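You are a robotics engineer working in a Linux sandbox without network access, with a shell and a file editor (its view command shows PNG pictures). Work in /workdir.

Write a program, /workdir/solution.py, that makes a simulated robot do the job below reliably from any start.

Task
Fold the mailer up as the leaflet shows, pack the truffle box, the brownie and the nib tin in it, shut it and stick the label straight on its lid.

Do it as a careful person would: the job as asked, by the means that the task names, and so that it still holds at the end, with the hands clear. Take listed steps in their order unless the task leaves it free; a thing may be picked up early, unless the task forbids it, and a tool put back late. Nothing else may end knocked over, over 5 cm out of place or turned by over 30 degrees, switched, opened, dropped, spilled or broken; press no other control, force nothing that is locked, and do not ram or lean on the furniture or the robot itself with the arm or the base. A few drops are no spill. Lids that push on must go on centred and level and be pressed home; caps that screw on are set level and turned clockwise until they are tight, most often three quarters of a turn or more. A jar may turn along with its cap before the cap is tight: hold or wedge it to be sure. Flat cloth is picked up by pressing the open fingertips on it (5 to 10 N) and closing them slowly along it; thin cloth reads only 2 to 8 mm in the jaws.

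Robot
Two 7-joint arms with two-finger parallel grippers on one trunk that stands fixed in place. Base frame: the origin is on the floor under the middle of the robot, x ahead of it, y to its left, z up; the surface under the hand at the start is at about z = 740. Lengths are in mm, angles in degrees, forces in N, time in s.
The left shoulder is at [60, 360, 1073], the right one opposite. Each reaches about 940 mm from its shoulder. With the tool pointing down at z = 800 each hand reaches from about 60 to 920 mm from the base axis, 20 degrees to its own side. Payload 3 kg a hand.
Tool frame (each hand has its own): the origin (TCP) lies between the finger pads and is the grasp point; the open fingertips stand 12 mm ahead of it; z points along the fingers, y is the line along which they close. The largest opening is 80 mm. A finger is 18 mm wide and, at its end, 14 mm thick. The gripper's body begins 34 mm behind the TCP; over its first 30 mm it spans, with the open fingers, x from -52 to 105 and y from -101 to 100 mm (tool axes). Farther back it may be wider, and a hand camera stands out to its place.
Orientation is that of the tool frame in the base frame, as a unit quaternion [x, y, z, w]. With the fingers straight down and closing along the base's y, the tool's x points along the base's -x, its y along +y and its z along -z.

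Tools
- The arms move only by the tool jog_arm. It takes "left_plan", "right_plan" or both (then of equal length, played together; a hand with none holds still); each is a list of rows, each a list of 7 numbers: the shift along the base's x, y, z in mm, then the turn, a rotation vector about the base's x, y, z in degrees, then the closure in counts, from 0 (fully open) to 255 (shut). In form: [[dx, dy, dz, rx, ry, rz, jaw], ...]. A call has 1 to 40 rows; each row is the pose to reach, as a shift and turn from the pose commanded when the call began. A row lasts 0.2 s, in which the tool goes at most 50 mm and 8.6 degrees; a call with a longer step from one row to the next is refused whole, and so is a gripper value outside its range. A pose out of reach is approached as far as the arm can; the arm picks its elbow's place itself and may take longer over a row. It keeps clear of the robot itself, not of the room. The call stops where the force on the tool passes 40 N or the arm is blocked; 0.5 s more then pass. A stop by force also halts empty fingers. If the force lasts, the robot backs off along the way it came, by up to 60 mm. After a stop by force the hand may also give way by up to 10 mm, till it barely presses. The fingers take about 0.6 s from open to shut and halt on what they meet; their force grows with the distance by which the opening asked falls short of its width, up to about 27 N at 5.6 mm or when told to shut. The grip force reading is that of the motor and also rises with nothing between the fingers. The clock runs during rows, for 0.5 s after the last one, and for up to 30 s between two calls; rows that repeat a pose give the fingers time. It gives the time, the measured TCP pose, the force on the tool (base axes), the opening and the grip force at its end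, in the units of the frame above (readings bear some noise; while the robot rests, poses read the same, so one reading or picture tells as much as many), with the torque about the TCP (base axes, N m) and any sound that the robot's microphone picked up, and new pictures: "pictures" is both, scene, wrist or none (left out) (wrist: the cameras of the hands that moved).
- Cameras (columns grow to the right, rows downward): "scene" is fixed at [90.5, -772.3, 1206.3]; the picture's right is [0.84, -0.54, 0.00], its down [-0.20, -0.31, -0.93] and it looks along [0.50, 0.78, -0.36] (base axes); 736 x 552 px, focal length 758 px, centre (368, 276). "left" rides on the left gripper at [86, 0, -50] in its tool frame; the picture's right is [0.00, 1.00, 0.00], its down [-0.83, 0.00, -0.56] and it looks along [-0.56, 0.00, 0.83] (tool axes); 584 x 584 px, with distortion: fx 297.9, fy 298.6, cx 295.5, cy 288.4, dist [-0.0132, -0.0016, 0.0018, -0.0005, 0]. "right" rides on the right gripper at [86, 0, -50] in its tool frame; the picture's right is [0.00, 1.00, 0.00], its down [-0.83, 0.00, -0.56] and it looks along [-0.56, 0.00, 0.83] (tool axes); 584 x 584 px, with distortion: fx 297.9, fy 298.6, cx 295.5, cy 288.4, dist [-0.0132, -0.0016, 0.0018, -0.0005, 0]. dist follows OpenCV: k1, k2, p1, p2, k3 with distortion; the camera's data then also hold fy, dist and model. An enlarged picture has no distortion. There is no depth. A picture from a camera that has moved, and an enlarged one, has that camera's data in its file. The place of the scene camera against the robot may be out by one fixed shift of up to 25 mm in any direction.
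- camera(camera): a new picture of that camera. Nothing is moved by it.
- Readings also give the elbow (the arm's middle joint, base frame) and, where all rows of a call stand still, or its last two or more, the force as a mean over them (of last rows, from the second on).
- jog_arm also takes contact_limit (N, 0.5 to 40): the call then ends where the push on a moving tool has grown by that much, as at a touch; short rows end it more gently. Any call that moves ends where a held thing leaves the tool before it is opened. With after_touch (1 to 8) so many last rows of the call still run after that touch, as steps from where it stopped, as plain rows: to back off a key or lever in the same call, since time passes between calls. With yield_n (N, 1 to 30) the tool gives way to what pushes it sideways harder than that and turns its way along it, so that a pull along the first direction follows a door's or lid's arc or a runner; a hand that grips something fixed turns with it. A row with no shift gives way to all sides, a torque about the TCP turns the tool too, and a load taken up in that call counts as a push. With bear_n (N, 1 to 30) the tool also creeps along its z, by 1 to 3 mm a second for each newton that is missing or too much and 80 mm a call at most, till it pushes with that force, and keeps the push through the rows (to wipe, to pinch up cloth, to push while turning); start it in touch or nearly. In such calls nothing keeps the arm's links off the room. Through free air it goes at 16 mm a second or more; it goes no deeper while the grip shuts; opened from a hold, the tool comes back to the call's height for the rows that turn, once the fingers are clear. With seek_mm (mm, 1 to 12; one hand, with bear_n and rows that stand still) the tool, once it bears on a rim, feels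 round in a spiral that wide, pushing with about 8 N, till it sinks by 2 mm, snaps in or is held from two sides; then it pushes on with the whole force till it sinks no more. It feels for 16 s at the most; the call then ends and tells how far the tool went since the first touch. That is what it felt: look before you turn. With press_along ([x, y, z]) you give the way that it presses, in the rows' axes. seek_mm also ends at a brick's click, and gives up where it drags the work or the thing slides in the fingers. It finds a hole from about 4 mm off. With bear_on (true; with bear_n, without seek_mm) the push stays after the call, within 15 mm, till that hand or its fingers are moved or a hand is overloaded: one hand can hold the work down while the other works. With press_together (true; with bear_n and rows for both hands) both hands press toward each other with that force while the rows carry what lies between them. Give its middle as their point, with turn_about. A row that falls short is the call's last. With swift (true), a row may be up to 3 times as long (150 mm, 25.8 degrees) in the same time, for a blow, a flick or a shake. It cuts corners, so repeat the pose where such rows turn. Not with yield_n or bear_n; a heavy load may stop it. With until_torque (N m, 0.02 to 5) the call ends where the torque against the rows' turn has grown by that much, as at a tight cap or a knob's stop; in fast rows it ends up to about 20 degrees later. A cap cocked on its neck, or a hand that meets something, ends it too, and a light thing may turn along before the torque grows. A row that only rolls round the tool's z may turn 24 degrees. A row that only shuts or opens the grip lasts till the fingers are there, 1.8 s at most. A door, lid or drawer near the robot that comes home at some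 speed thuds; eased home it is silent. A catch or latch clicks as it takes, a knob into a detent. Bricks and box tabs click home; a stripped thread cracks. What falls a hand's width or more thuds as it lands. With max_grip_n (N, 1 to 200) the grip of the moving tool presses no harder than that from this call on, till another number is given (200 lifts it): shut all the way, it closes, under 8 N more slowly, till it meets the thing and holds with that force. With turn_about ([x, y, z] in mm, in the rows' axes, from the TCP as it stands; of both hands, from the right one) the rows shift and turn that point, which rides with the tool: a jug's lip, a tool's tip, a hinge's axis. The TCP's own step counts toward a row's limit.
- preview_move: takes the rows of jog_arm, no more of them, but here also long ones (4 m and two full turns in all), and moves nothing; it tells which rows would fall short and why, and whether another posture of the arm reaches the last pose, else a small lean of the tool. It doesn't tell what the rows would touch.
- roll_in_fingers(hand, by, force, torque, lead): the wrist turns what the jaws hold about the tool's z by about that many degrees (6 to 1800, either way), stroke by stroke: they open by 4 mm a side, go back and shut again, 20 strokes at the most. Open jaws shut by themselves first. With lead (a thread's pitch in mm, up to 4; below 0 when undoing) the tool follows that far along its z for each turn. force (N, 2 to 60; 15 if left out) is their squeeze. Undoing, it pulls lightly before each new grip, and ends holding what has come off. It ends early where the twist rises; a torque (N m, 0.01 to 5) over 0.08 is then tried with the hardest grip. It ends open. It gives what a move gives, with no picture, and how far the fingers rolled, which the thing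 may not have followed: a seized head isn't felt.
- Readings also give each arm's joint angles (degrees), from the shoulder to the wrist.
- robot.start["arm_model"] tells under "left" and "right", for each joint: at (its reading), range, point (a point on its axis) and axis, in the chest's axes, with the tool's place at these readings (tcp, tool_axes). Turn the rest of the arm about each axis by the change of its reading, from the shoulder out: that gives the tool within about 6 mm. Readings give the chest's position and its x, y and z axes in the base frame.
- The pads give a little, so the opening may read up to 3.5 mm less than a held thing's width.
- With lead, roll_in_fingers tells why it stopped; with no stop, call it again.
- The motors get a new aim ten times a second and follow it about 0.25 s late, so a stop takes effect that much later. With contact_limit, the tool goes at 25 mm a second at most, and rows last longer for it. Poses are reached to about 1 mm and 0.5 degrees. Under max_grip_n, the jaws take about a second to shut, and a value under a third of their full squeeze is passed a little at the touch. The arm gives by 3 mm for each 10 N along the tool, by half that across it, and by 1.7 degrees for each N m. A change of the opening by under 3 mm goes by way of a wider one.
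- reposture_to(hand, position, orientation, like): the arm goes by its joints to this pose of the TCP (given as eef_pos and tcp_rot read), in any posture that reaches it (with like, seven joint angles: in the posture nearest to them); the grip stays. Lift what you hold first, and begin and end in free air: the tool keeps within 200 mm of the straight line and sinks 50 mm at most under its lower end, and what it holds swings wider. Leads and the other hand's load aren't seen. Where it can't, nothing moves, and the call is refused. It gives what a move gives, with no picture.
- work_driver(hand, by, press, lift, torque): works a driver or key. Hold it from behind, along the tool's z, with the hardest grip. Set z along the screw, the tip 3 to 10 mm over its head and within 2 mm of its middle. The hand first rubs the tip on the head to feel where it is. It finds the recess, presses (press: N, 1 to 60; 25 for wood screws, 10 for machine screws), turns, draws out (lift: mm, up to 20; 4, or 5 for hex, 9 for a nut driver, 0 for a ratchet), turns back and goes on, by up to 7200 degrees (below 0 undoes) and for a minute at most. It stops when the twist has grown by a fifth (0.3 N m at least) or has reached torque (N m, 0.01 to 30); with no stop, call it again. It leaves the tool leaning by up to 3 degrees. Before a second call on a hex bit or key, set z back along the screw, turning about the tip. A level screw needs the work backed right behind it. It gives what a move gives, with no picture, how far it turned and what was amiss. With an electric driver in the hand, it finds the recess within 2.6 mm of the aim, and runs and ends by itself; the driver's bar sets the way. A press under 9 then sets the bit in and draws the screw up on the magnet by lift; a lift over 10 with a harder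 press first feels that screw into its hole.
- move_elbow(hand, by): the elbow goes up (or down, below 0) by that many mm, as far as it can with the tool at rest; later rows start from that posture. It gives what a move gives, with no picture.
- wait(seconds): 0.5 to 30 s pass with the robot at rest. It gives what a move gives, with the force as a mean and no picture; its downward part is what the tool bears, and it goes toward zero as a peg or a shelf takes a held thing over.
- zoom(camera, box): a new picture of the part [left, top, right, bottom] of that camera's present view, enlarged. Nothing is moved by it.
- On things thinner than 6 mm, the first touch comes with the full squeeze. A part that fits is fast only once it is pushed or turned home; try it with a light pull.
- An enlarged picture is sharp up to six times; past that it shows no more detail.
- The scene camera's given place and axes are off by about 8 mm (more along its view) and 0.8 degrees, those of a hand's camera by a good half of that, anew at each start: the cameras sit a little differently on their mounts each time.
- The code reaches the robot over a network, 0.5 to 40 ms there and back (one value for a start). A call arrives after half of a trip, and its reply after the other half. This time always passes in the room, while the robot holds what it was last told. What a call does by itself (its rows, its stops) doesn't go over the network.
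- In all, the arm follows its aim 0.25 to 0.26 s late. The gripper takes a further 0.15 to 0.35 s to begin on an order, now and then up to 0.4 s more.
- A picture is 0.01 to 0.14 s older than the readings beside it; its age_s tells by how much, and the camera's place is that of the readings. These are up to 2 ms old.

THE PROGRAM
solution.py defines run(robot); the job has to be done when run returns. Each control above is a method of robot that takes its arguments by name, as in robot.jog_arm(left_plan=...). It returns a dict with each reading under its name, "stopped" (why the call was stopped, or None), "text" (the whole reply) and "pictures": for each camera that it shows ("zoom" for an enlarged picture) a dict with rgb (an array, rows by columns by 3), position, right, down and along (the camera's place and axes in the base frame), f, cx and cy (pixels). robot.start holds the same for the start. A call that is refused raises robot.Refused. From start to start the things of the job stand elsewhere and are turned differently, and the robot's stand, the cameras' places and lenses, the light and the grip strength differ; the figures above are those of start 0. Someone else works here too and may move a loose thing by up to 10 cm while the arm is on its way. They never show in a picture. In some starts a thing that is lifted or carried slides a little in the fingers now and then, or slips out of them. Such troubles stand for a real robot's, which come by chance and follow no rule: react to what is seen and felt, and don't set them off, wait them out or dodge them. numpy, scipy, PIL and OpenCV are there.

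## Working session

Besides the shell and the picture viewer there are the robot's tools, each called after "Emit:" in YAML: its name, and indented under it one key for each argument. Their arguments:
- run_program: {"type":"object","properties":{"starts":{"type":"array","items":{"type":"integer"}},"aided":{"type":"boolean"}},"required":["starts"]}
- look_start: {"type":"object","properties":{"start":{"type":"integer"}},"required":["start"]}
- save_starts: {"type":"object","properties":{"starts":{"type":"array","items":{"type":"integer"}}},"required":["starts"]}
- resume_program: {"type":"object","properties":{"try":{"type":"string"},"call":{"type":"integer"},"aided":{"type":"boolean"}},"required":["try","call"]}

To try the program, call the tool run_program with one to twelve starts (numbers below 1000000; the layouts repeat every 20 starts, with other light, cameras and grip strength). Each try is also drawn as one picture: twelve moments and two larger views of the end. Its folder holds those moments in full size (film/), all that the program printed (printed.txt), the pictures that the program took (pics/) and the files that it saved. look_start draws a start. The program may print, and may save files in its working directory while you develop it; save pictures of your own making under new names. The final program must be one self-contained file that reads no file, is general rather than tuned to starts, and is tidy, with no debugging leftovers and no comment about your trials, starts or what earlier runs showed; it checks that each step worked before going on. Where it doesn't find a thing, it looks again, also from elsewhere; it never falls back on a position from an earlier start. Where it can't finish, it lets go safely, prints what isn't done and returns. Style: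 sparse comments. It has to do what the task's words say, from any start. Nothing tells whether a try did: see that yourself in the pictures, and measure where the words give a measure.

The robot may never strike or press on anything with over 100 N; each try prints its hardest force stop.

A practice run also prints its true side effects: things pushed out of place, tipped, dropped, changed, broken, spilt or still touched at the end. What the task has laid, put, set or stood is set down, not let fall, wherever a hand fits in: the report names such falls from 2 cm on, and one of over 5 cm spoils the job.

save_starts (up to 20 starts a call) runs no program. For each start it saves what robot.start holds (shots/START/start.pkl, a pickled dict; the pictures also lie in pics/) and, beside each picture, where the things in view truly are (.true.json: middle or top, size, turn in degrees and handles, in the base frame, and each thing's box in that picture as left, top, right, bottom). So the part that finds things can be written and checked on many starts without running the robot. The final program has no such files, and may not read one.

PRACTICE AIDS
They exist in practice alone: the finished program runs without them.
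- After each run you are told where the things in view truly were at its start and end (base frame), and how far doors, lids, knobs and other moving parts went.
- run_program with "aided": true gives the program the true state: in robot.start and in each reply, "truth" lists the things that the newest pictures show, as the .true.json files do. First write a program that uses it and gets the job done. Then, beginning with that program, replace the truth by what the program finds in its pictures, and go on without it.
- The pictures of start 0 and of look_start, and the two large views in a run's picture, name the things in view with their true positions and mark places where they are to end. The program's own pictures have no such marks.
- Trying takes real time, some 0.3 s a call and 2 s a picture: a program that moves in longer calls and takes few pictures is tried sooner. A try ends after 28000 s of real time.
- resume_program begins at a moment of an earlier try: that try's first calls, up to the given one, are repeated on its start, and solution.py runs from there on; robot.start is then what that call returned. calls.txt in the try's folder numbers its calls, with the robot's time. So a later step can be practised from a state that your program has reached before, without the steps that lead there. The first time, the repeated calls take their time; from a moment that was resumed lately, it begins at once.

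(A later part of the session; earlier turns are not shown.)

```bash
cd /workdir; ./mk; cat src/b_vision.py
```

```text
# ---------------------------------------------------------------- seeing

HAND_BODY = [block((-31, 31), (-100, 100), (-100, -34)), block((-52, -29), (-20, 20), (-110, -43)),
             block((-45, 45), (-45, 45), (-260, -100)), block((30, 110), (-18, 18), (-100, -44))]


def finger_blocks(width):
    out = []
    for s in (1, -1):
        pad = s * width / 2, s * (width / 2 + 15)
        out.append(block((-10, 10), pad, (-14, TIP + 1), 2))
        out.append(np.vstack([block((-11, 11), pad, (-14, -6), 2),
                              block((-13, 13), (s * (6 + width / 4), s * (42 + width / 3)), (-40, -34), 2)]))
    return out


class View:
    """A hand camera's picture without distortion, and which of its pixels the robot hides."""

    def __init__(self, picture, hand, readings, mount):
        self.K = np.array([[picture['f'], 0, picture['cx']], [0, picture['fy'], picture['cy']], [0, 0, 1]])
        self.rgb = cv2.undistort(np.float32(picture['rgb']), self.K, vec(*picture['dist']))
        self.given = vec(*picture['position']), np.c_[picture['right'], picture['down'], picture['along']]
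        self.hand, self.mount, self.tones = hand, mount, {}
        self.free = np.zeros(self.rgb.shape[:2], np.uint8)
        self.free[6:525, 6:-6] = 1
        for h in SIDE:
            p, R = vec(*readings[h + '_eef_pos']), Rotation.from_quat(readings[h + '_tcp_rot']).as_matrix()
            blocks = finger_blocks(readings[h + '_grip_width']) + (HAND_BODY if h != hand else [])
            self.hide([b @ R.T + p for b in blocks])
            if h != hand:
                forearm = np.linspace(p - 207 * R[:, 2], readings[h + '_elbow'], 8)
                self.hide([np.vstack([q + block(*[(-55, 55)] * 3, 2) for q in forearm])])

    def pose(self):
        p, R = self.given
        return p + R @ self.mount[:3], R @ rotmat(self.mount[3:])

    def to_camera(self, points):
        p, R = self.pose()
        return (points - p) @ R

    def pixels(self, q):
        return q @ self.K[:2].T / np.maximum(q[..., 2:], 1)

    def draw(self, solids, shrink=1):
        mask = np.zeros([n // shrink for n in self.free.shape], np.uint8)
        p, R = self.pose()
        for solid in solids:
            q = (solid - p) @ R
            q = q[q[:, 2] > 8]
            if len(q) > 2:
                px = np.clip((self.pixels(q) + .5) / shrink - .5, -4000, 4000)
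                cv2.fillConvexPoly(mask, cv2.convexHull(np.int32(px * 8)), 1, shift=3)
        return mask

    def hide(self, solids):
        self.free = self.free * (1 - cv2.dilate(self.draw(solids), np.ones((11, 11))))

    def without(self, *things):
        view = copy.copy(self)
        view.hide([solid for thing in things for solid in thing.solids()])
        return view

    def tone(self, colour):
        if colour not in self.tones:
            self.tones[colour] = np.float32(colour(*cv2.GaussianBlur(self.rgb, (0, 0), .7).transpose(2, 0, 1)))
        return self.tones[colour]


def sample(image, px):
    px = np.float32(px)
    return cv2.remap(np.float32(image), px[..., 0], px[..., 1], cv2.INTER_LINEAR)


# Each tone is about 1 on its thing and about 0 around it.
def brown(r, g, b):
    return np.clip((r - b) / (r + b + 20) / .27, -.3, 1.2)


def pink(r, g, b):
    return np.clip((r + b - 2 * g) / (r + b + 2 * g + 40) / .13, -.2, 1.2)


def yellow(r, g, b):
    return np.clip(((g - b) / (g + b + 20) - .2) / .33, -.2, 1.2)


def green(r, g, b):
    return np.clip(((g - r) / (g + r + 20) + .1) / .32, -.4, 1.4)


def white(r, g, b):
    grey = np.minimum(np.minimum(r, g), b)
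    return np.clip((grey - .6 * np.median(grey)) / (250 - .6 * np.median(grey)) * 1.2, -.2, 1.2)


def paper(r, g, b):
    grey = np.minimum(np.minimum(r, g), b)
    table = np.median(grey[grey > 60])
    return np.clip(np.maximum(.2 + (grey - table) / max(min(255, 1.55 * table) - table, 20), brown(r, g, b) - .25), -.2, 1.2)


def dark(r, g, b):
    grey = np.maximum(np.maximum(r, g), b)
    return np.clip(2.2 - 2.2 * grey / np.median(grey), -.2, 1.2)


def pale(r, g, b):
    return 1 - brown(r, g, b)


class Slab:
    """A convex piece of a thing, with points along the rims of its two faces."""

    def __init__(self, outline, low, high, joint=None, spacing=5):
        self.outline = np.float32(outline)
        self.joint, self.high = joint, high
        corners = np.c_[self.outline, np.zeros(len(outline))]
        rims = []
        for a, b in zip(corners, np.roll(corners, -1, 0)):
            length = np.linalg.norm(b - a)
            n = max(1, round(length / spacing))
            along = (b - a) / length
            side = np.cross(along, UP)
            side *= np.sign(side @ (a - corners.mean(0)))
            for k in range(n):
                p = a + (b - a) * (k + .5) / n
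                rims += [(p + low * UP, along, side, -UP), (p + high * UP, along, side, UP)]
        self.rims = np.array(rims)
        self.solid = np.vstack([corners + low * UP, corners + high * UP, self.rims[::3, 0]])


class Thing:
    """Slabs on hinges. The state is x, y, yaw, z and the hinges' angles; slack is how far each may be off."""

    def __init__(self, name, colour, slabs, hinges=None):
        self.name, self.colour, self.slabs, self.hinges = name, colour, slabs, hinges or {}
        self.index = {k: i for i, k in enumerate(['x', 'y', 'yaw', 'z', *self.hinges])}
        self.state = np.zeros(len(self.index))
        self.slack = np.zeros(len(self.index))
        self.doubt = np.zeros(len(self.index))

    def __getitem__(self, key):
        return self.state[self.index[key]]

    def expect(self, key, value, slack):
        self.state[self.index[key]], self.slack[self.index[key]] = value, slack

    @property
    def frame(self):
        return Frame(*self.state[:3])

    def placements(self, state):
        F = Frame(*state[:3])
        out = {None: (F.R, F.origin + state[3] * UP)}
        for (name, (parent, pivot, axis)), angle in zip(self.hinges.items(), state[4:]):
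            R, p = out[parent]
            Q = rotmat(axis * angle)
            out[name] = R @ Q, p + R @ (pivot - Q @ pivot)
        return out

    def solids(self, state=None):
        placed = self.placements(self.state if state is None else state)
        return [s.solid @ placed[s.joint][0].T + placed[s.joint][1] for s in self.slabs]

    def rims(self):
        """Rim points with their directions, and how each moves with the state."""
        placed = self.placements(self.state)
        rims, motions = [], []
        for slab in self.slabs:
            R, p = placed[slab.joint]
            rim = slab.rims @ R.T
            rim[:, 0] += p
            motion = np.zeros((len(rim), len(self.state), 3))
            motion[:, [0, 1, 3]] = np.eye(3)
            motion[:, 2] = np.radians(np.cross(UP, rim[:, 0] - placed[None][1]))
            joint = slab.joint
            while joint:
                parent, pivot, axis = self.hinges[joint]
                R, p = placed[parent]
                motion[:, self.index[joint]] = np.radians(np.cross(R @ axis, rim[:, 0] - p - R @ pivot))
                joint = parent
            rims.append(rim)
            motions.append(motion)
        return np.vstack(rims), np.vstack(motions)

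    def edges(self, view, reach):
        """Pixel gaps from the model's silhouette to the picture's, with their derivatives."""
        rims, motions = self.rims()
        R = view.pose()[1]
        q = view.to_camera(rims[:, 0])
        along, side, face = (rims[:, i] @ R for i in (1, 2, 3))
        normal = np.cross(q, along)
        a, b = (normal * side).sum(1), (normal * face).sum(1)
        normal *= (np.sign(a + b) / np.maximum(np.hypot(normal[:, 0], normal[:, 1]), 1e-6))[:, None]
        px, out = view.pixels(q), normal[:, :2]
        probe = px[:, None] + out[:, None] * vec(-4, 0, 2.5, 5)[:, None]
        keep = (a * b > 0) & (q[:, 2] > 25) & (sample(view.free, probe).min(1) > .9)
        keep &= sample(view.draw(self.solids()), probe[:, 2:]).max(1) < .3
        if not keep.any():
            return np.zeros(0), np.zeros(0), np.zeros((0, len(self.state) + 6)), np.zeros(0)
        q, px, out, normal = q[keep], px[keep], out[keep], normal[keep]
        offsets = steps(reach + 2, .5)
        line = px[:, None] + out[:, None] * offsets[:, None]
        profile = sample(view.tone(self.colour), line)
        n = len(offsets) - 3
        drop = sum(profile[:, 3 - k:n - k] - profile[:, 3 + k:n + k] for k in (1, 2, 3)) / 3
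        drop *= sample(view.free, line[:, 3:-3]) > .9
        offsets = offsets[3:-3]
        best = 1 + np.argmax((drop * (1 - .5 * (offsets / (reach + 1)) ** 2))[:, 1:-1], 1)
        before, peak, after = (drop[np.arange(len(best)), best + k] for k in (-1, 0, 1))
        gap = offsets[best] + np.clip(.25 * (after - before) / np.maximum(2 * peak - before - after, 1e-4), -.5, .5)
        gain = normal * view.K[0, 0] / q[:, 2:]
        slope = np.c_[np.einsum('nk,njk->nj', gain @ R.T, motions[keep]), -gain, np.radians(np.cross(gain, q))]
        noise = np.hypot(1.2, view.K[0, 0] / q[:, 2] * 1.2)
        return gap, np.clip(peak / .15 - .6, 0, 1), slope, noise

    def fit(self, views, reaches=(12, 8, 5, 3, 3, 2), mounts=None):
        """Pulls the silhouette onto the pictures; gives the share of it that was found and its size."""
        n = len(self.state)
        spread = np.r_[self.slack, np.tile(vec(4, 4, 7, .4, .4, .4) if mounts else np.full(6, 1e-4), 2)]
        moved = np.zeros(n + 12)
        for reach in reaches:
            H = np.diag(1 / np.maximum(spread, 1e-4) ** 2)
            g, found, total = -H @ moved, 0, 0
            for view in views:
                gap, sure, slope, noise = self.edges(view, reach)
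                cols = np.r_[:n, n + 6 * (view.hand == 'right') + np.arange(6)]
                weight = sure / (1 + (gap / (noise * reach / 4)) ** 2) ** 2 / noise ** 2
                H[np.ix_(cols, cols)] += slope.T @ (slope * weight[:, None])
                g[cols] += slope.T @ (gap * weight)
                found += ((sure > .3) & (np.abs(gap) < .9 * noise)).sum()
                total += len(gap)
            step = np.linalg.solve(H, g)
            moved += step
            self.state += step[:n]
            for i, hand in enumerate(mounts or ()):
                mounts[hand] += step[n + 6 * i:n + 6 * i + 6]
        self.doubt = np.sqrt(np.diag(np.linalg.inv(H))[:n])
        return found / max(total, 1), total

    def scorer(self, views, shrink=4):
        """A function that tells how much more of the thing's colour than of others a state covers."""
        maps = [cv2.resize(np.clip(3 * v.tone(self.colour) - 1.8, -1, 1) * v.free, None,
                           fx=1 / shrink, fy=1 / shrink, interpolation=cv2.INTER_AREA) for v in views]

        def score(state):
            solids = self.solids(state)
            return sum((m * v.draw(solids, shrink)).sum() for v, m in zip(views, maps))
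        return score

    def scan(self, score, **spans):
        """Tries every mix of the given changes of the state and keeps the best."""
        changes = np.zeros((np.prod([len(s) for s in spans.values()]), len(self.state)))
        for key, grid in zip(spans, np.meshgrid(*spans.values())):
            changes[:, self.index[key]] = grid.ravel()
        self.state = max(self.state + changes[np.argsort(np.abs(changes).sum(1))], key=score).copy()

    def search(self, views, period=360, cell=3.):
        """Finds the thing anywhere on the table by its top face; gives how well that matched, up to 2."""
        height = max(s.high for s in self.slabs)
        x, y = np.meshgrid(np.arange(140, 1050, cell), np.arange(-680, 680, cell), indexing='ij')
        ground = np.stack([x, y, np.full_like(x, TABLE + height + self['z'])], -1)
        total, count = np.zeros_like(x), np.full_like(x, .3)
        for view in views:
            q = view.to_camera(ground)
            px = view.pixels(q)
            seen = (sample(view.free, px) > .9) & (q[..., 2] > 20)
            total += seen * np.clip(4 * sample(view.tone(self.colour), px) - 2, -1, 1)
            count += seen
        mosaic = np.float32(total / count)
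        radius = max(np.linalg.norm(s.outline, axis=1).max() for s in self.slabs)
        half, best = int(radius / cell) + 7, -9
        for yaw in np.arange(0, period, min(15, 900 / radius)):
            shape = np.zeros((2 * half + 1,) * 2, np.float32)
            for slab in self.slabs:
                cv2.fillConvexPoly(shape, np.int32((slab.outline @ rz(yaw)[1::-1, :2].T / cell + half) * 8), 1, shift=3)
            ring = cv2.dilate(shape, cv2.getStructuringElement(cv2.MORPH_ELLIPSE, (13, 13))) - shape
            match = cv2.filter2D(mosaic, -1, shape / shape.sum() - ring / ring.sum(), borderType=cv2.BORDER_CONSTANT)
            at = np.unravel_index(match.argmax(), match.shape)
            if match[at] > best:
                best, self.state[:3] = match[at], (x[at], y[at], wrap(yaw, period))
        return best


def make_mailer():
    hinges, slabs = {}, [Slab(rectangle(-56.5, 56.5, -98, 98), 0, 3)]

    def panel(name, parent, pivot, outward, outline):
        hinges[name] = parent, vec(*pivot, 1.5), np.cross(vec(*outward, 0), UP)
        slabs.append(Slab(outline, 0, 3, name))

    corner = [(259 + 22 * sin(a), 59.5 + 22 * cos(a)) for a in (0, 22.5, 45, 67.5, 90)]
    panel('front', None, (-56.5, 0), (-1, 0), rectangle(-116.5, -56.5, -94.7, 94.7))
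    panel('back', None, (56.5, 0), (1, 0), rectangle(56.5, 117.5, -94.7, 94.7))
    panel('lid', 'back', (117.5, 0), (1, 0), rectangle(117.5, 227, -87, 87))
    panel('tuck', 'lid', (227, 0), (1, 0), [(227, 81.5), *corner, *[(u, -v) for u, v in corner[::-1]], (227, -81.5)])
    ear = [(2.8, 94.7), (58.3, 94.7), (56.5, 122), (42.5, 146), (2.8, 146)]
    wing = [(3, 0), (5, 10), (10, 20), (20, 32), (33, 43), (48, 51), (84, 51), (103, 0)]
    for side, s in SIDE.items():
        for wall, e in (('front', -1), ('back', 1)):
            panel(f'{side} {wall} ear', wall, (0, 94.7 * s), (0, s), [(e * (56.5 + h), v * s) for h, v in ear])
        panel(f'{side} wing', 'lid', (0, 87 * s), (0, s), [(117.5 + a, (87 + d) * s) for a, d in wing])
        panel(f'{side} outer', None, (0, 98 * s), (0, s), rectangle(-57, 57, 98 * s, 159.3 * s))
        panel(f'{side} top', f'{side} outer', (0, 159.3 * s), (0, s), rectangle(-55, 55, 159.3 * s, 166 * s))
        panel(f'{side} inner', f'{side} top', (0, 166 * s), (0, s), [(-53, 166 * s), (53, 166 * s), (50, 226 * s), (-50, 226 * s)])
    thing = Thing('mailer', brown, slabs, hinges)
    thing.slack[:3] = 20, 20, 10
    return thing


def make_block(name, colour, length, width, height, z=0):
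    outline = rectangle(-length / 2, length / 2, -width / 2, width / 2)
    if length == width:
        outline = [(width / 2 * cos(a), width / 2 * sin(a)) for a in range(0, 360, 15)]
    hinge = {'tilt': (None, vec(0, 0, height / 2), vec(0, 1, 0))}
    thing = Thing(name, colour, [Slab(outline, 0, height, 'tilt')], hinge)
    thing.expect('z', z, 0)
    thing.slack[:3] = 10, 10, 10 * (length != width)
    return thing


def make_leaflet():
    hinge = {'lean': (None, vec(0, 0, 0), vec(0, -1, 0))}
    thing = Thing('leaflet', paper, [Slab(rectangle(0, 315, -210, 210), 0, 1, 'lean', 12)], hinge)
    thing.expect('lean', 57.5, 2)
    thing.slack[:3] = 20, 20, 10
    return thing


def steps(reach, step):
    n = int(reach / step + .5)
    return step * np.arange(-n, n + 1)


def table_edge(views, nearest):
    """The x of the table's front edge, which lies about where the blank comes nearest to the robot."""
    x, y = np.meshgrid(np.arange(nearest - 100, nearest + 40), steps(450, 10), indexing='ij')
    total, count = 0, 20
    for view in views:
        q = view.to_camera(np.stack([x, y, np.full_like(x, TABLE)], -1))
        px = view.pixels(q)
        seen = (sample(view.free, px) > .9) & (q[..., 2] > 20)
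        seen, shade = seen[4:] & seen[:-4], np.log(sample(view.rgb, px) + 20)
        total = total + (np.minimum(np.abs(shade[4:] - shade[:-4]).sum(2), .4) * seen).sum(1)
        count = count + seen.sum(1)
    strong = x[2:-2, 0][total / count > np.median((total / count)[-25:]) + .11]
    return strong.max() - 2 if len(strong) else nearest
```

Emit:
run_program:
  starts: [139,140,144,152]
  aided: true

```text
start 139: the program ran to its end; ended at 610 s after 340 calls; force stops 0; side effects: none; picture: runs/050_start139/film.png
truly, at the start (base frame, mm): mailer middle [503.0, 12.0, 741.0], turned -96.0 degrees; truffle box middle [825.0, 437.0, 770.0], turned -135.0 degrees; mailer inside top [507.0, 11.0, 743.0], turned -96.0 degrees; brownie middle [765.0, 377.0, 761.0], turned -132.0 degrees; nib tin middle [706.0, 319.0, 763.0], turned -45.0 degrees; label middle [711.0, -360.0, 815.0], turned -76.0 degrees; mailer right back ear middle [575.0, -117.0, 741.0], turned to 0.0 degrees (shut 90.0, open 0.0); mailer right lid wing middle [663.0, -116.0, 741.0], turned to 0.0 degrees (shut 90.0, open 0.0); mailer back wall middle [590.0, 2.0, 741.0], turned to -0.0 degrees (shut 90.0, open 0.0); mailer lid middle [674.0, -7.0, 741.0], turned to -0.0 degrees (shut 90.0, open 0.0); mailer right outer wall middle [489.0, -116.0, 741.0], turned to -0.0 degrees (shut 90.0, open 0.0); mailer right wall top middle [485.0, -150.0, 741.0], turned to 0.0 degrees (shut 90.0, open 0.0); mailer right inner wall middle [481.0, -183.0, 741.0], turned to 0.0 degrees (shut 90.0, open 0.0); mailer tuck flap middle [756.0, -16.0, 741.0], turned to -0.0 degrees (shut 90.0, open 0.0); mailer right front ear middle [405.0, -98.0, 741.0], turned to -0.0 degrees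 (shut 90.0, open 0.0); mailer left lid wing middle [687.0, 102.0, 741.0], turned to 0.0 degrees (shut 90.0, open 0.0)
truly, at the end (base frame, mm): mailer middle [462.0, 9.0, 741.0], turned -91.0 degrees; label middle [456.0, -10.0, 802.0], turned -90.0 degrees; mailer left wall top middle [464.0, 104.0, 803.0], turned to 89.6 degrees (shut 90.0, open 0.0); mailer right wall top middle [459.0, -86.0, 803.0], turned to 90.2 degrees (shut 90.0, open 0.0); mailer right outer wall middle [459.0, -90.0, 772.0], turned to 89.5 degrees (shut 90.0, open 0.0); mailer right front ear middle [427.0, -85.0, 772.0], turned to 89.5 degrees (shut 90.0, open 0.0); mailer right inner wall middle [459.0, -83.0, 773.0], turned to 89.2 degrees (shut 90.0, open 0.0); mailer left outer wall middle [464.0, 107.0, 772.0], turned to 89.5 degrees (shut 90.0, open 0.0); mailer right lid wing middle [460.0, -77.0, 778.0], turned to 93.8 degrees (shut 90.0, open 0.0); mailer left front ear middle [431.0, 105.0, 772.0], turned to 89.5 degrees (shut 90.0, open 0.0); mailer left lid wing middle [465.0, 94.0, 778.0], turned to 93.3 degrees (shut 90.0, open 0.0); mailer left inner wall middle [464.0, 100.0, 773.0], turned to 89.7 degrees (shut 90.0, open 0.0); mailer lid middle [462.0, 9.0, 800.0], turned to 91.2 degrees (shut 90.0, open 0.0); mailer front wall middle [404.0, 10.0, 772.0], turned to 87.5 degrees (shut 90.0, open 0.0); mailer tuck flap middle [408.0, 10.0, 771.0], turned to 88.3 degrees (shut 90.0, open 0.0); mailer back wall middle [518.0, 7.0, 772.0], turned to 91.2 degrees (shut 90.0, open 0.0)
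truly, parts that move: mailer right back ear turns from 90 (shut) to 0 (open) degrees: 0 at the start, -42.3 to 172 on the way, 89.5 at the end; mailer right lid wing turns from 90 (shut) to 0 (open) degrees: 0 at the start, -6.7 to 172 on the way, 93.8 at the end; mailer back wall turns from 90 (shut) to 0 (open) degrees: -0 at the start, -0 to 151.9 on the way, 91.2 at the end; mailer lid turns from 90 (shut) to 0 (open) degrees: -0 at the start, -3.5 to 91.2 on the way, 91.2 at the end; mailer right outer wall turns from 90 (shut) to 0 (open) degrees: -0 at the start, -0 to 90.5 on the way, 89.5 at the end; mailer right wall top turns from 90 (shut) to 0 (open) degrees: 0 at the start, 0 to 98.2 on the way, 90.2 at the end; mailer right inner wall turns from 90 (shut) to 0 (open) degrees: 0 at the start, 0 to 109.4 on the way, 89.2 at the end; mailer tuck flap turns from 90 (shut) to 0 (open) degrees: -0 at the start, -0 to 114.4 on the way, 88.3 at the end

start 140: the program ran to its end; ended at 679 s after 402 calls; force stops 3, the hardest at 40 N; side effects: none; picture: runs/050_start140/film.png
truly, at the start (base frame, mm): mailer middle [365.0, -91.0, 741.0], turned -89.0 degrees; truffle box middle [608.0, 319.0, 770.0], turned -20.0 degrees; mailer inside top [369.0, -91.0, 743.0], turned -89.0 degrees; brownie middle [687.0, 290.0, 761.0], turned -17.0 degrees; nib tin middle [765.0, 262.0, 763.0], turned 70.0 degrees; label middle [544.0, -389.0, 815.0], turned -118.0 degrees; small beech board middle [687.0, 290.0, 746.0], turned 70.0 degrees; mailer left inner wall middle [361.0, 105.0, 741.0], turned to 0.0 degrees (shut 90.0, open 0.0); mailer left back ear middle [448.0, 30.0, 741.0], turned to 0.0 degrees (shut 90.0, open 0.0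); mailer left lid wing middle [536.0, 22.0, 741.0], turned to 0.0 degrees (shut 90.0, open 0.0); mailer right lid wing middle [540.0, -197.0, 741.0], turned to 0.0 degrees (shut 90.0, open 0.0); mailer left wall top middle [362.0, 72.0, 741.0], turned to 0.0 degrees (shut 90.0, open 0.0); label feeder middle [582.0, -409.0, 777.0], turned -118.0 degrees; mailer right back ear middle [453.0, -209.0, 741.0], turned to 0.0 degrees (shut 90.0, open 0.0); mailer leaflet middle [797.0, -147.0, 873.0], turned -86.0 degrees; mailer left outer wall middle [362.0, 38.0, 741.0], turned to -0.0 degrees (shut 90.0, open 0.0)
truly, at the end (base frame, mm): mailer middle [456.0, 48.0, 741.0], turned -90.0 degrees; label middle [452.0, 26.0, 802.0], turned -88.0 degrees; mailer left wall top middle [457.0, 143.0, 803.0], turned to 89.0 degrees (shut 90.0, open 0.0); mailer right wall top middle [455.0, -47.0, 802.0], turned to 92.4 degrees (shut 90.0, open 0.0); mailer right outer wall middle [455.0, -51.0, 772.0], turned to 89.6 degrees (shut 90.0, open 0.0); mailer left outer wall middle [457.0, 146.0, 772.0], turned to 89.5 degrees (shut 90.0, open 0.0); mailer right front ear middle [423.0, -47.0, 771.0], turned to 89.5 degrees (shut 90.0, open 0.0); mailer right inner wall middle [455.0, -44.0, 772.0], turned to 86.9 degrees (shut 90.0, open 0.0); mailer left front ear middle [425.0, 143.0, 771.0], turned to 89.5 degrees (shut 90.0, open 0.0); mailer right lid wing middle [456.0, -38.0, 778.0], turned to 93.5 degrees (shut 90.0, open 0.0); mailer left lid wing middle [457.0, 133.0, 778.0], turned to 94.2 degrees (shut 90.0, open 0.0); mailer left inner wall middle [457.0, 139.0, 773.0], turned to 90.3 degrees (shut 90.0, open 0.0); label feeder middle [582.0, -409.0, 777.0],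 turned -118.0 degrees; mailer lid middle [456.0, 48.0, 800.0], turned to 91.3 degrees (shut 90.0, open 0.0); mailer front wall middle [399.0, 48.0, 772.0], turned to 89.0 degrees (shut 90.0, open 0.0); mailer tuck flap middle [402.0, 48.0, 771.0], turned to 88.3 degrees (shut 90.0, open 0.0)
truly, parts that move: mailer left inner wall turns from 90 (shut) to 0 (open) degrees: 0 at the start, 0 to 110.1 on the way, 90.3 at the end; mailer left back ear turns from 90 (shut) to 0 (open) degrees: 0 at the start, -44 to 172 on the way, 89.5 at the end; mailer left lid wing turns from 90 (shut) to 0 (open) degrees: 0 at the start, 0 to 172 on the way, 94.2 at the end; mailer right lid wing turns from 90 (shut) to 0 (open) degrees: 0 at the start, -1.4 to 172 on the way, 93.5 at the end; mailer left wall top turns from 90 (shut) to 0 (open) degrees: 0 at the start, -0.3 to 95 on the way, 89 at the end; mailer right back ear turns from 90 (shut) to 0 (open) degrees: 0 at the start, -44 to 172 on the way, 89.5 at the end; mailer left outer wall turns from 90 (shut) to 0 (open) degrees: -0 at the start, -0 to 90.5 on the way, 89.5 at the end; mailer back wall turns from 90 (shut) to 0 (open) degrees: -0 at the start, -0 to 152.3 on the way, 91.1 at the end

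start 144: the program ran to its end; ended at 94 s after 54 calls; force stops 4, the hardest at 40 N; side effects: none; picture: runs/050_start144/film.png
truly, at the start (base frame, mm): mailer middle [585.0, -106.0, 741.0], turned 34.0 degrees; truffle box middle [623.0, 248.0, 770.0], turned 138.0 degrees; mailer inside top [583.0, -103.0, 743.0], turned 34.0 degrees; brownie middle [561.0, 305.0, 761.0], turned 141.0 degrees; nib tin middle [500.0, 360.0, 763.0], turned -132.0 degrees; label middle [617.0, -384.0, 815.0], turned -89.0 degrees; small beech board middle [561.0, 305.0, 746.0], turned -132.0 degrees; mailer left outer wall middle [478.0, -178.0, 741.0], turned to -0.0 degrees (shut 90.0, open 0.0); mailer left wall top middle [450.0, -197.0, 741.0], turned to 0.0 degrees (shut 90.0, open 0.0); mailer left inner wall middle [422.0, -215.0, 741.0], turned to 0.0 degrees (shut 90.0, open 0.0); mailer left front ear middle [533.0, -244.0, 741.0], turned to -0.0 degrees (shut 90.0, open 0.0); mailer left back ear middle [438.0, -102.0, 741.0], turned to 0.0 degrees (shut 90.0, open 0.0); mailer front wall middle [634.0, -178.0, 741.0], turned to 0.0 degrees (shut 90.0, open 0.0); mailer back wall middle [537.0, -34.0, 741.0], turned to -0.0 degrees (shut 90.0, open 0.0); mailer left lid wing middle [398.0, -23.0, 741.0], turned to 0.0 degrees (shut 90.0, open 0.0); mailer right lid wing middle [580.0, 98.0, 741.0], turned to 0.0 degrees (shut 90.0, open 0.0)
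truly, at the end (base frame, mm): mailer middle [502.0, -69.0, 742.0], turned -64.0 degrees; truffle box middle [623.0, 248.0, 770.0], turned 138.0 degrees; mailer inside top [506.0, -67.0, 743.0], turned -64.0 degrees; brownie middle [561.0, 305.0, 761.0], turned 141.0 degrees; nib tin middle [500.0, 360.0, 763.0], turned -132.0 degrees; label middle [617.0, -384.0, 815.0], turned -89.0 degrees; mailer left back ear middle [525.0, 77.0, 742.0], turned to 0.3 degrees (shut 90.0, open 0.0); mailer right outer wall middle [560.0, -184.0, 742.0], turned to 0.0 degrees (shut 90.0, open 0.0); mailer left lid wing middle [608.0, 107.0, 742.0], turned to 0.4 degrees (shut 90.0, open 0.0); mailer right back ear middle [632.0, -138.0, 742.0], turned to 0.3 degrees (shut 90.0, open 0.0); mailer right wall top middle [575.0, -214.0, 742.0], turned to 0.0 degrees (shut 90.0, open 0.0); mailer back wall middle [580.0, -30.0, 742.0], turned to -0.0 degrees (shut 90.0, open 0.0); mailer right inner wall middle [590.0, -244.0, 742.0], turned to 0.0 degrees (shut 90.0, open 0.0); mailer lid middle [657.0, 8.0, 741.0], turned to 0.0 degrees (shut 90.0, open 0.0); mailer right front ear middle [479.0, -214.0, 742.0], turned to 0.2 degrees (shut 90.0, open 0.0); mailer left outer wall middle [445.0, 47.0, 742.0], turned to 0.1 degrees (shut 90.0, open 0.0)
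truly, parts that move: mailer left outer wall turns from 90 (shut) to 0 (open) degrees: -0 at the start, -0 to 0.1 on the way, 0.1 at the end; mailer left wall top turns from 90 (shut) to 0 (open) degrees: 0 at the start, -0.2 to 0 on the way, -0.1 at the end; mailer left inner wall turns from 90 (shut) to 0 (open) degrees: 0 at the start, 0 to 0.2 on the way, 0.1 at the end; mailer left front ear turns from 90 (shut) to 0 (open) degrees: -0 at the start, -0 to 0.1 on the way, 0.1 at the end; mailer left back ear turns from 90 (shut) to 0 (open) degrees: 0 at the start, 0 to 0.3 on the way, 0.3 at the end; mailer front wall turns from 90 (shut) to 0 (open) degrees: 0 at the start, 0 to 0.1 on the way, 0 at the end; mailer back wall turns from 90 (shut) to 0 (open) degrees: -0 at the start, -0 to -0 on the way, -0 at the end; mailer left lid wing turns from 90 (shut) to 0 (open) degrees: 0 at the start, 0 to 0.4 on the way, 0.4 at the end

start 152: the program ran to its end; ended at 377 s after 233 calls; force stops 3, the hardest at 40 N; side effects: none; picture: runs/050_start152/film.png
truly, at the start (base frame, mm): mailer middle [420.0, -2.0, 741.0], turned -55.0 degrees; truffle box middle [536.0, 454.0, 770.0], turned -101.0 degrees; mailer inside top [423.0, 0.0, 743.0], turned -55.0 degrees; brownie middle [520.0, 371.0, 761.0], turned -98.0 degrees; nib tin middle [505.0, 290.0, 763.0], turned -11.0 degrees; label middle [553.0, -292.0, 815.0], turned -118.0 degrees; small beech board middle [520.0, 371.0, 746.0], turned -11.0 degrees; mailer left lid wing middle [498.0, 187.0, 741.0], turned to 0.0 degrees (shut 90.0, open 0.0); mailer tuck flap middle [627.0, 145.0, 741.0], turned to -0.0 degrees (shut 90.0, open 0.0); mailer front wall middle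 [349.0, -52.0, 741.0], turned to 0.0 degrees (shut 90.0, open 0.0); mailer left back ear middle [420.0, 145.0, 741.0], turned to 0.0 degrees (shut 90.0, open 0.0); mailer right front ear middle [419.0, -149.0, 741.0], turned to -0.0 degrees (shut 90.0, open 0.0); mailer right outer wall middle [494.0, -107.0, 741.0], turned to -0.0 degrees (shut 90.0, open 0.0); mailer lid middle [560.0, 98.0, 741.0], turned to -0.0 degrees (shut 90.0, open 0.0); mailer back wall middle [491.0, 48.0, 741.0], turned to -0.0 degrees (shut 90.0, open 0.0); mailer right wall top middle [514.0, -135.0, 741.0], turned to 0.0 degrees (shut 90.0, open 0.0)
truly, at the end (base frame, mm): mailer middle [482.0, 113.0, 741.0], turned -120.0 degrees; truffle box middle [536.0, 454.0, 770.0], turned -101.0 degrees; mailer inside top [485.0, 111.0, 743.0], turned -120.0 degrees; brownie middle [520.0, 371.0, 761.0], turned -98.0 degrees; nib tin middle [505.0, 290.0, 763.0], turned -11.0 degrees; label middle [553.0, -292.0, 815.0], turned -118.0 degrees; mailer right lid wing middle [484.0, -14.0, 858.0], turned to 1.2 degrees (shut 90.0, open 0.0); mailer tuck flap middle [543.0, 78.0, 939.0], turned to -0.1 degrees (shut 90.0, open 0.0); mailer left lid wing middle [592.0, 176.0, 858.0], turned to 1.4 degrees (shut 90.0, open 0.0); mailer left wall top middle [529.0, 195.0, 803.0], turned to 89.1 degrees (shut 90.0, open 0.0); mailer lid middle [538.0, 81.0, 857.0], turned to 0.8 degrees (shut 90.0, open 0.0); mailer right inner wall middle [385.0, -58.0, 743.0], turned to 1.2 degrees (shut 90.0, open 0.0); mailer left front ear middle [502.0, 211.0, 771.0], turned to 89.5 degrees (shut 90.0, open 0.0); mailer left outer wall middle [531.0, 198.0, 772.0], turned to 89.5 degrees (shut 90.0, open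 0.0); mailer left inner wall middle [527.0, 192.0, 773.0], turned to 90.2 degrees (shut 90.0, open 0.0); mailer right wall top middle [402.0, -29.0, 742.0], turned to 1.1 degrees (shut 90.0, open 0.0)
truly, parts that move: mailer left lid wing turns from 90 (shut) to 0 (open) degrees: 0 at the start, 0 to 7.6 on the way, 1.4 at the end; mailer tuck flap turns from 90 (shut) to 0 (open) degrees: -0 at the start, -0.1 to -0 on the way, -0.1 at the end; mailer front wall turns from 90 (shut) to 0 (open) degrees: 0 at the start, 0 to 141.4 on the way, 90 at the end; mailer left back ear turns from 90 (shut) to 0 (open) degrees: 0 at the start, -37.3 to 172 on the way, 89.5 at the end; mailer right front ear turns from 90 (shut) to 0 (open) degrees: -0 at the start, -13.5 to 0.1 on the way, -0.4 at the end; mailer right outer wall turns from 90 (shut) to 0 (open) degrees: -0 at the start, -0 to 2.4 on the way, 0.4 at the end; mailer lid turns from 90 (shut) to 0 (open) degrees: -0 at the start, -1.3 to 13.8 on the way, 0.8 at the end; mailer back wall turns from 90 (shut) to 0 (open) degrees: -0 at the start, -0 to 150.6 on the way, 85.7 at the end
```

View /workdir/runs/050_start139/film.png

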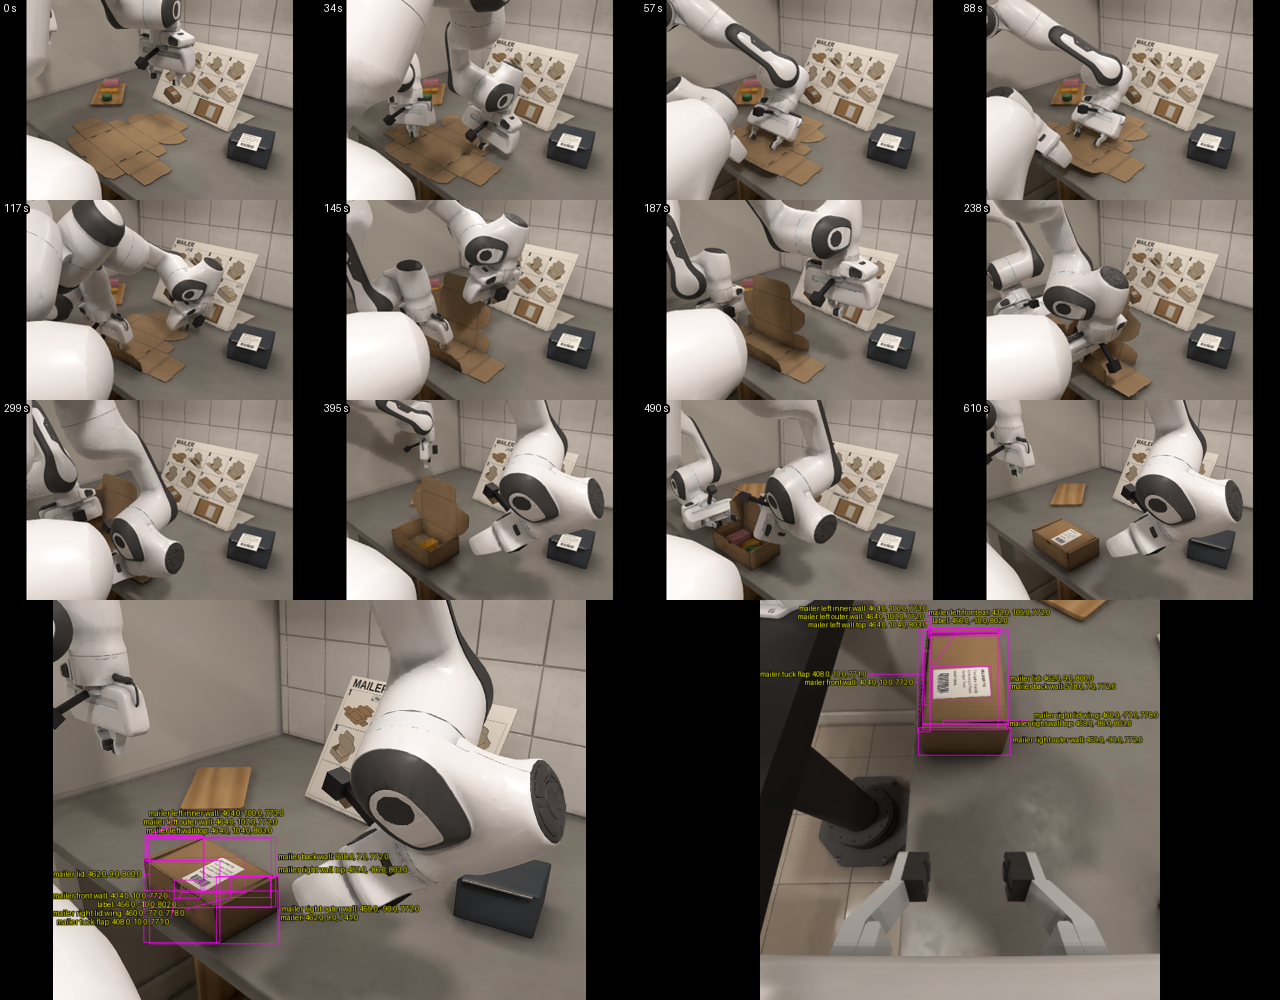

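```bash
cd /workdir; for s in 139 140 144 152; do echo "## $s"; grep -E '===|Trouble|END|!!|Not done|Done|askew|cut short' runs/050_start$s/log.txt | cut -c1-260; done
```

```text
## 139
=== find the things call 0 t=0
 fit mailer find+5 0.44/332 [493. 15. -6.] err[-9.5 3.1 -0.3] !!ERR
=== square up the mailer call 12 t=17
=== fold the front wall call 21 t=35
 fit mailer fold_front+15 0.05/94 [362. 134. -20.] err[-130.9 145.4 -24.3] !!ERR Fro=52/53
Trouble while trying to fold the front wall: the mailer is not seen as expected
  !!SHORT left [589.  -3. 838.] [ -6.  -0. -10.] [ 0.  0. -0.] [ 20.  65.  13.  55.  13. 102.  32.]
=== fold the front wall call 48 t=73
 fit mailer fold_front+6 0.36/230 [491. -9. 4.] err[-18.1 0.7 0.1] !!ERR Fro=74/28
=== raise the lid call 61 t=98
=== fold the back wall call 100 t=148
=== fold the left side call 119 t=192
=== fold the right side call 164 t=275
=== pack the brownie call 210 t=360
=== pack the truffle box call 224 t=389
 fit truffle box pack+25 0.97/38 [441. 57. -0.] err[3.6 0.4 -0.3] !!ERR z-2.4 tilt-1/0
=== pack the nib tin call 238 t=416
 fit nib tin pack+25 0.95/19 [441. -31. -1.] err[3.5 1. -0. ] !!ERR z-1.4 tilt1/0
=== shut the mailer call 252 t=441
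=== stick the label on call 305 t=545
=== press the label down call 322 t=588
Done.
END t=610 bro[ 2  0 12]-1 tru[ 1 46 21]-1 nib[ -1 -39  14]43 lab[ -6 -19  62]1 Lid=91 Tuc=88 lInn=90 rInn=89
## 140
=== find the things call 0 t=0
Trouble while trying to find the things: the nib tin was not found
=== find the things call 21 t=31
=== square up the mailer call 39 t=59
=== fold the front wall call 48 t=74
[65] lift_front+21 r Fro=1 maile[391 -51 742 -4 0] !!STOP stopped in row 3 (left hand): the force on the tool passed its limit at 40 N (the readings are from after the [261. -38. 760.] [42. 20. 8. 155. -31. 4. 83.]
[82] lift_front+21 r Fro=1 maile[416 -62 742 0 0] !!STOP stopped in row 3 (left hand): the force on the tool passed its limit at 40 N (the readings are from after the [276. -50. 766.] [87. 22. -35. 156. -49. -0. 111.]
[99] lift_front+21 r !!STOP stopped in row 3 (left hand): the force on the tool passed its limit at 40 N (the readings are from after the [289. -63. 754.] [45. 21. 5. 158. -4. -0. 56.]
=== raise the lid call 123 t=159
=== fold the back wall call 160 t=208
=== fold the left side call 180 t=255
=== fold the right side call 225 t=336
=== pack the brownie call 271 t=423
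=== pack the truffle box call 286 t=456
=== pack the nib tin call 300 t=482
=== shut the mailer call 314 t=507
=== stick the label on call 367 t=612
 fit mailer stick_label+6 0.87/304 [452. 47. -0.] err[-3.8 -0.7 -0. ] !!ERR
=== press the label down call 384 t=656
Done.
END t=679 bro[ 2 -1 12]0 tru[ 3 45 21]0 nib[  0 -40  14]-21 lab[ -4 -22  62]2 Lid=91 Tuc=88 lInn=90 rInn=87
## 144
=== find the things call 0 t=0
=== square up the mailer call 12 t=17
[18] slide+32 lF=[-1 -3 2] rF=[1 2 4] w=14.0 maile[566 -133 742 100 0] !!STOP stopped in row 11 (right hand): the force on the tool passed its limit at 40 N (the readings are from after th [570. 41. 759.] [17. 41. 12. 111. 17. 34. 15.] [380. -154. 761.] [11. 2
The slide was cut short: stopped in row 11 (right hand): the force on the tool passed its limit at 40 N (the readings are from after the stop); the commanded pose is now the measured one
 fit mailer slide+38 0.09/456 [499. -43. 19.] err[-3.5 25.6 -7.2] !!ERR
[40] slide+22 l r !!STOP stopped in row 5 (left hand): the force on the tool passed its limit at 40 N (the readings are from after the [562. 35. 917.] [14. 24. 17. 111. 12. 53. 13.] [502. -94. 918.] [8. 9. 20. 133. 22. 42. 22.]
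Trouble while trying to square up the mailer: stopped in row 5 (left hand): the force on the tool passed its limit at 40 N (the readings are from after the stop) (hand on the other arm); the commanded pose is now the measured one
=== square up the mailer call 46 t=82
[47] slide+22 l r w=12.3 !!STOP stopped in row 2 (right hand): the force on the tool passed its limit at 40 N (the readings are from after the [571. 50. 982.] [12. 18. 16. 109. 13. 61. 14.] [529. -120. 982.] [5. 5. 18. 127. 20. 53. 20.]
Trouble while trying to square up the mailer: stopped in row 2 (right hand): the force on the tool passed its limit at 40 N (the readings are from after the stop); the commanded pose is now the measured one
=== square up the mailer call 47 t=83
[48] slide+22 l r w=25.5 !!STOP stopped in row 3 (right hand): the force on the tool passed its limit at 40 N (the readings are from after the [547. 49. 968.] [12. 15. 17. 115. 16. 56. 17.] [552. -126. 966.] [4. 10. 17. 122. 18. 54. 15.]
Trouble while trying to square up the mailer: stopped in row 3 (right hand): the force on the tool passed its limit at 40 N (the readings are from after the stop); the commanded pose is now the measured one
Not done: square up the mailer, fold the front wall, raise the lid, fold the back wall, fold the left side, fold the right side, pack the brownie, pack the truffle box, pack the nib tin, shut the mailer, stick the label on, press the label down.
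END t=94 bro[217 310  21]25 tru[248 232  30]22 nib[186 386  23]-68 lab[ -35 -334   75]-25 Lid=0 Tuc=0 lInn=0 rInn=0
## 152
=== find the things call 0 t=0
 fit mailer find+5 0.19/442 [410. -2. 34.] err[-10.3 -0.1 -1. ] !!ERR
=== square up the mailer call 12 t=16
=== fold the front wall call 21 t=37
[38] lift_front+21 r Fro=0 maile[403 -13 741 8 0] !!STOP stopped in row 3 (left hand): the force on the tool passed its limit at 40 N (the readings are from after the [274. -29. 756.] [39. 22. 11. 154. -26. 4. 65.]
[56] lift_front+21 r Fro=0 !!STOP stopped in row 3 (left hand): the force on the tool passed its limit at 40 N (the readings are from after the [289. -37. 772.] [107. 32. -54. 153. -62. -12. 116.]
 fit mailer fold_front+15 0.15/117 [409. -12. 8.] err[-3.4 0.7 0.2] !!ERR Fro=56/52
 fit mailer fold_front+15 0.96/121 [419. -16. 9.] err[6.5 -2.7 0.6] !!ERR Fro=54/52
=== raise the lid call 79 t=106
[86] raise_lid+12 l !!STOP stopped in row 2 (left hand): the force on the tool passed its limit at 40 N (the readings are from after the [395. 18. 757.] [56. 28. -12. 140. -36. 7. 89.]
 fit mailer raise_lid+28 0.92/130 [413. -17. 8.] err[1.2 -3.6 0.3] !!ERR
 fit mailer raise_lid+28 0.87/113 [413. -19. 7.] err[1. -3.6 0.4] !!ERR Bac=31/30
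=== fold the back wall call 132 t=172
=== fold the left side call 152 t=217
=== fold the right side call 197 t=301
[204] carry+6 l w=2.8 r maile[485 111 742 -30 0] !!STOP stopped in row 32 (right hand): the arm was blocked (arm near the robot's body); the commanded pose is now the [468. 194. 787.] [45. 22. -23. 141. 53. 34. -146.] [414. -195. 890.] [94. -54. -111. 168. -39
Trouble while trying to fold the right side: stopped in row 32 (right hand): the arm was blocked (arm near the robot's body); the commanded pose is now the measured one
=== fold the right side call 211 t=336
  !!SHORT right [385. -78. 890.] [ 8. -0.  4.] [ 23.  48. -33.] [ -39.  -88.  101.  166.  154.   88. -208.]
  !!SHORT right [385. -78. 890.] [ 7. -2.  4.] [ 23.  48. -34.] [ -39.  -88.  101.  166.  154.   88. -209.]
  !!SHORT right [385. -78. 890.] [ 7. -1.  4.] [ 23.  48. -33.] [ -39.  -88.  101.  166.  154.   88. -209.]
  !!SHORT right [301.  -2. 835.] [ 91. -77.  59.] [ 17.  55. -29.] [ -39.  -88.  101.  166.  154.   88. -209.]
Trouble while trying to fold the right side: the right hand fell short
  !!SHORT right [ 362. -145.  967.] [ 14.  29. -28.] [-0.  0. -0.] [ -37.  -89.   91.  174.  145.   94. -209.]
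=== fold the right side call 227 t=365
  !!SHORT left [472. 212. 870.] [ 1.  1. 30.] [-0.  0.  0.] [  46.    2.  -30.  145.   28.   42. -126.]
Trouble while trying to fold the right side: the left hand fell short
  !!SHORT right [ 367. -145.  973.] [ 12.  25. -25.] [-0. -0. -0.] [ -38.  -90.   90.  174.  143.   96. -208.]
Not done: fold the right side, pack the brownie, pack the truffle box, pack the nib tin, shut the mailer, stick the label on, press the label down.
END t=377 bro[-96 242  21]22 tru[-124  322   30]19 nib[-69 165  23]-71 lab[ 264 -315   75]2 Lid=1 Tuc=-0 lInn=90 rInn=1
```

```bash
cd /workdir; cp -r src src_050; sed -n '/=== fold the front wall call 48/,/=== raise the lid/p' runs/050_start140/log.txt | cut -c1-150 | head -90
```

```text
=== fold the front wall call 48 t=74
[49] fold_front+2 l r
[50] fold_front+5 l r
 fit mailer fold_front+6 0.90/247 [384. -48. -5.] err[-2.2 0.7 -0.1]
[53] fold_front+7 l
[54] fold_front+7 lF=[-1 1 6]
[55] fold_front+7 lF=[-1 2 12]
[56] fold_front+7 lF=[-1 4 19]
 fit mailer fold_front+8 0.86/138 [383. -48. -5.] err[-2.7 0.9 -0.1]
[58] lift_front+14 r
[59] lift_front+14 r
[60] lift_front+14 r
[61] lift_front+14 r
[62] lift_front+15 rF=[-4 0 0]
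[63] lift_front+15 rF=[-5 0 1]
[64] lift_front+21 rF=[-7 0 0] Fro=5
[65] lift_front+21 r Fro=1 maile[391 -51 742 -4 0] !!STOP stopped in row 3 (left hand): the force on the tool passed its limit at 40 N (the readings a
[66] fold_front+19 r
[67] fold_front+20 l
[68] fold_front+5 l r
 fit mailer fold_front+6 0.89/248 [389. -50. -4.] err[-1.9 0.6 -0.3] Fro=-0/1
[71] fold_front+7 l
[72] fold_front+7 lF=[0 0 4]
[73] fold_front+7 lF=[-1 3 11]
[74] fold_front+7 lF=[0 4 22]
 fit mailer fold_front+8 0.86/141 [389. -50. -4.] err[-2.4 1. -0.4]
[76] lift_front+14 r
[77] lift_front+14 r
[78] lift_front+15 rF=[-4 0 0]
[79] lift_front+15 rF=[-7 1 0]
[80] lift_front+21 rF=[-6 1 1]
[81] lift_front+21 rF=[-8 0 -3] Fro=13
[82] lift_front+21 r Fro=1 maile[416 -62 742 0 0] !!STOP stopped in row 3 (left hand): the force on the tool passed its limit at 40 N (the readings ar
[83] fold_front+19 r
[84] fold_front+20 l
[85] fold_front+5 l r
 fit mailer fold_front+6 0.91/247 [414. -61. 0.] err[-2.2 0.6 0. ] Fro=1/1
[88] fold_front+7 l
[89] fold_front+7 lF=[1 -2 6]
[90] fold_front+7 lF=[-1 2 12]
[91] fold_front+7 lF=[-1 3 20]
 fit mailer fold_front+8 0.86/149 [413. -62. 0.] err[-2.7 0.2 0.1]
[93] lift_front+14 r
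[94] lift_front+14 r
[95] lift_front+14 r
[96] lift_front+14 r
[97] lift_front+15 rF=[-6 -1 1]
[98] lift_front+15 rF=[-6 -1 0]
[99] lift_front+21 r !!STOP stopped in row 3 (left hand): the force on the tool passed its limit at 40 N (the readings are from after the [289. -63. 7
[100] fold_front+19 r
[101] fold_front+20 l
[102] fold_front+5 l r
 fit mailer fold_front+6 0.89/245 [415. -63. 0.] err[-1.5 0.5 0.1] Fro=3/4
[105] fold_front+7 l
[106] fold_front+7 lF=[0 0 6]
[107] fold_front+7 lF=[1 3 12]
[108] fold_front+7 lF=[1 3 20]
 fit mailer fold_front+8 0.85/140 [415. -63. 0.] err[-2.1 0.4 0.1]
[110] lift_front+14 r
[111] lift_front+14 r
[112] lift_front+15 rF=[-3 0 2]
[113] lift_front+15 rF=[-4 0 0]
[114] lift_front+15 rF=[-7 0 1]
[115] lift_front+21 rF=[-6 0 -1] Fro=9
[116] lift_front+21 rF=[-6 -2 -4] Fro=18 maile[419 -64 742 0 1]
[117] lift_front+21 rF=[-4 -1 -3] Fro=32
[118] lift_front+21 rF=[-2 -1 -3] Fro=43
[119] lift_front+21 rF=[-2 0 -4] Fro=55
 fit mailer fold_front+15 0.95/110 [418. -63. 0.] err[-1. 1.4 0.1] Fro=55/55
[121] fold_front+26 rF=[-4 0 1] Fro=137 lfEar=-4 rfEar=-4
[122] fold_front+27 r Fro=74 lfEar=-1 rfEar=-1
[123] fold_front+29 l
=== raise the lid call 123 t=159
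```

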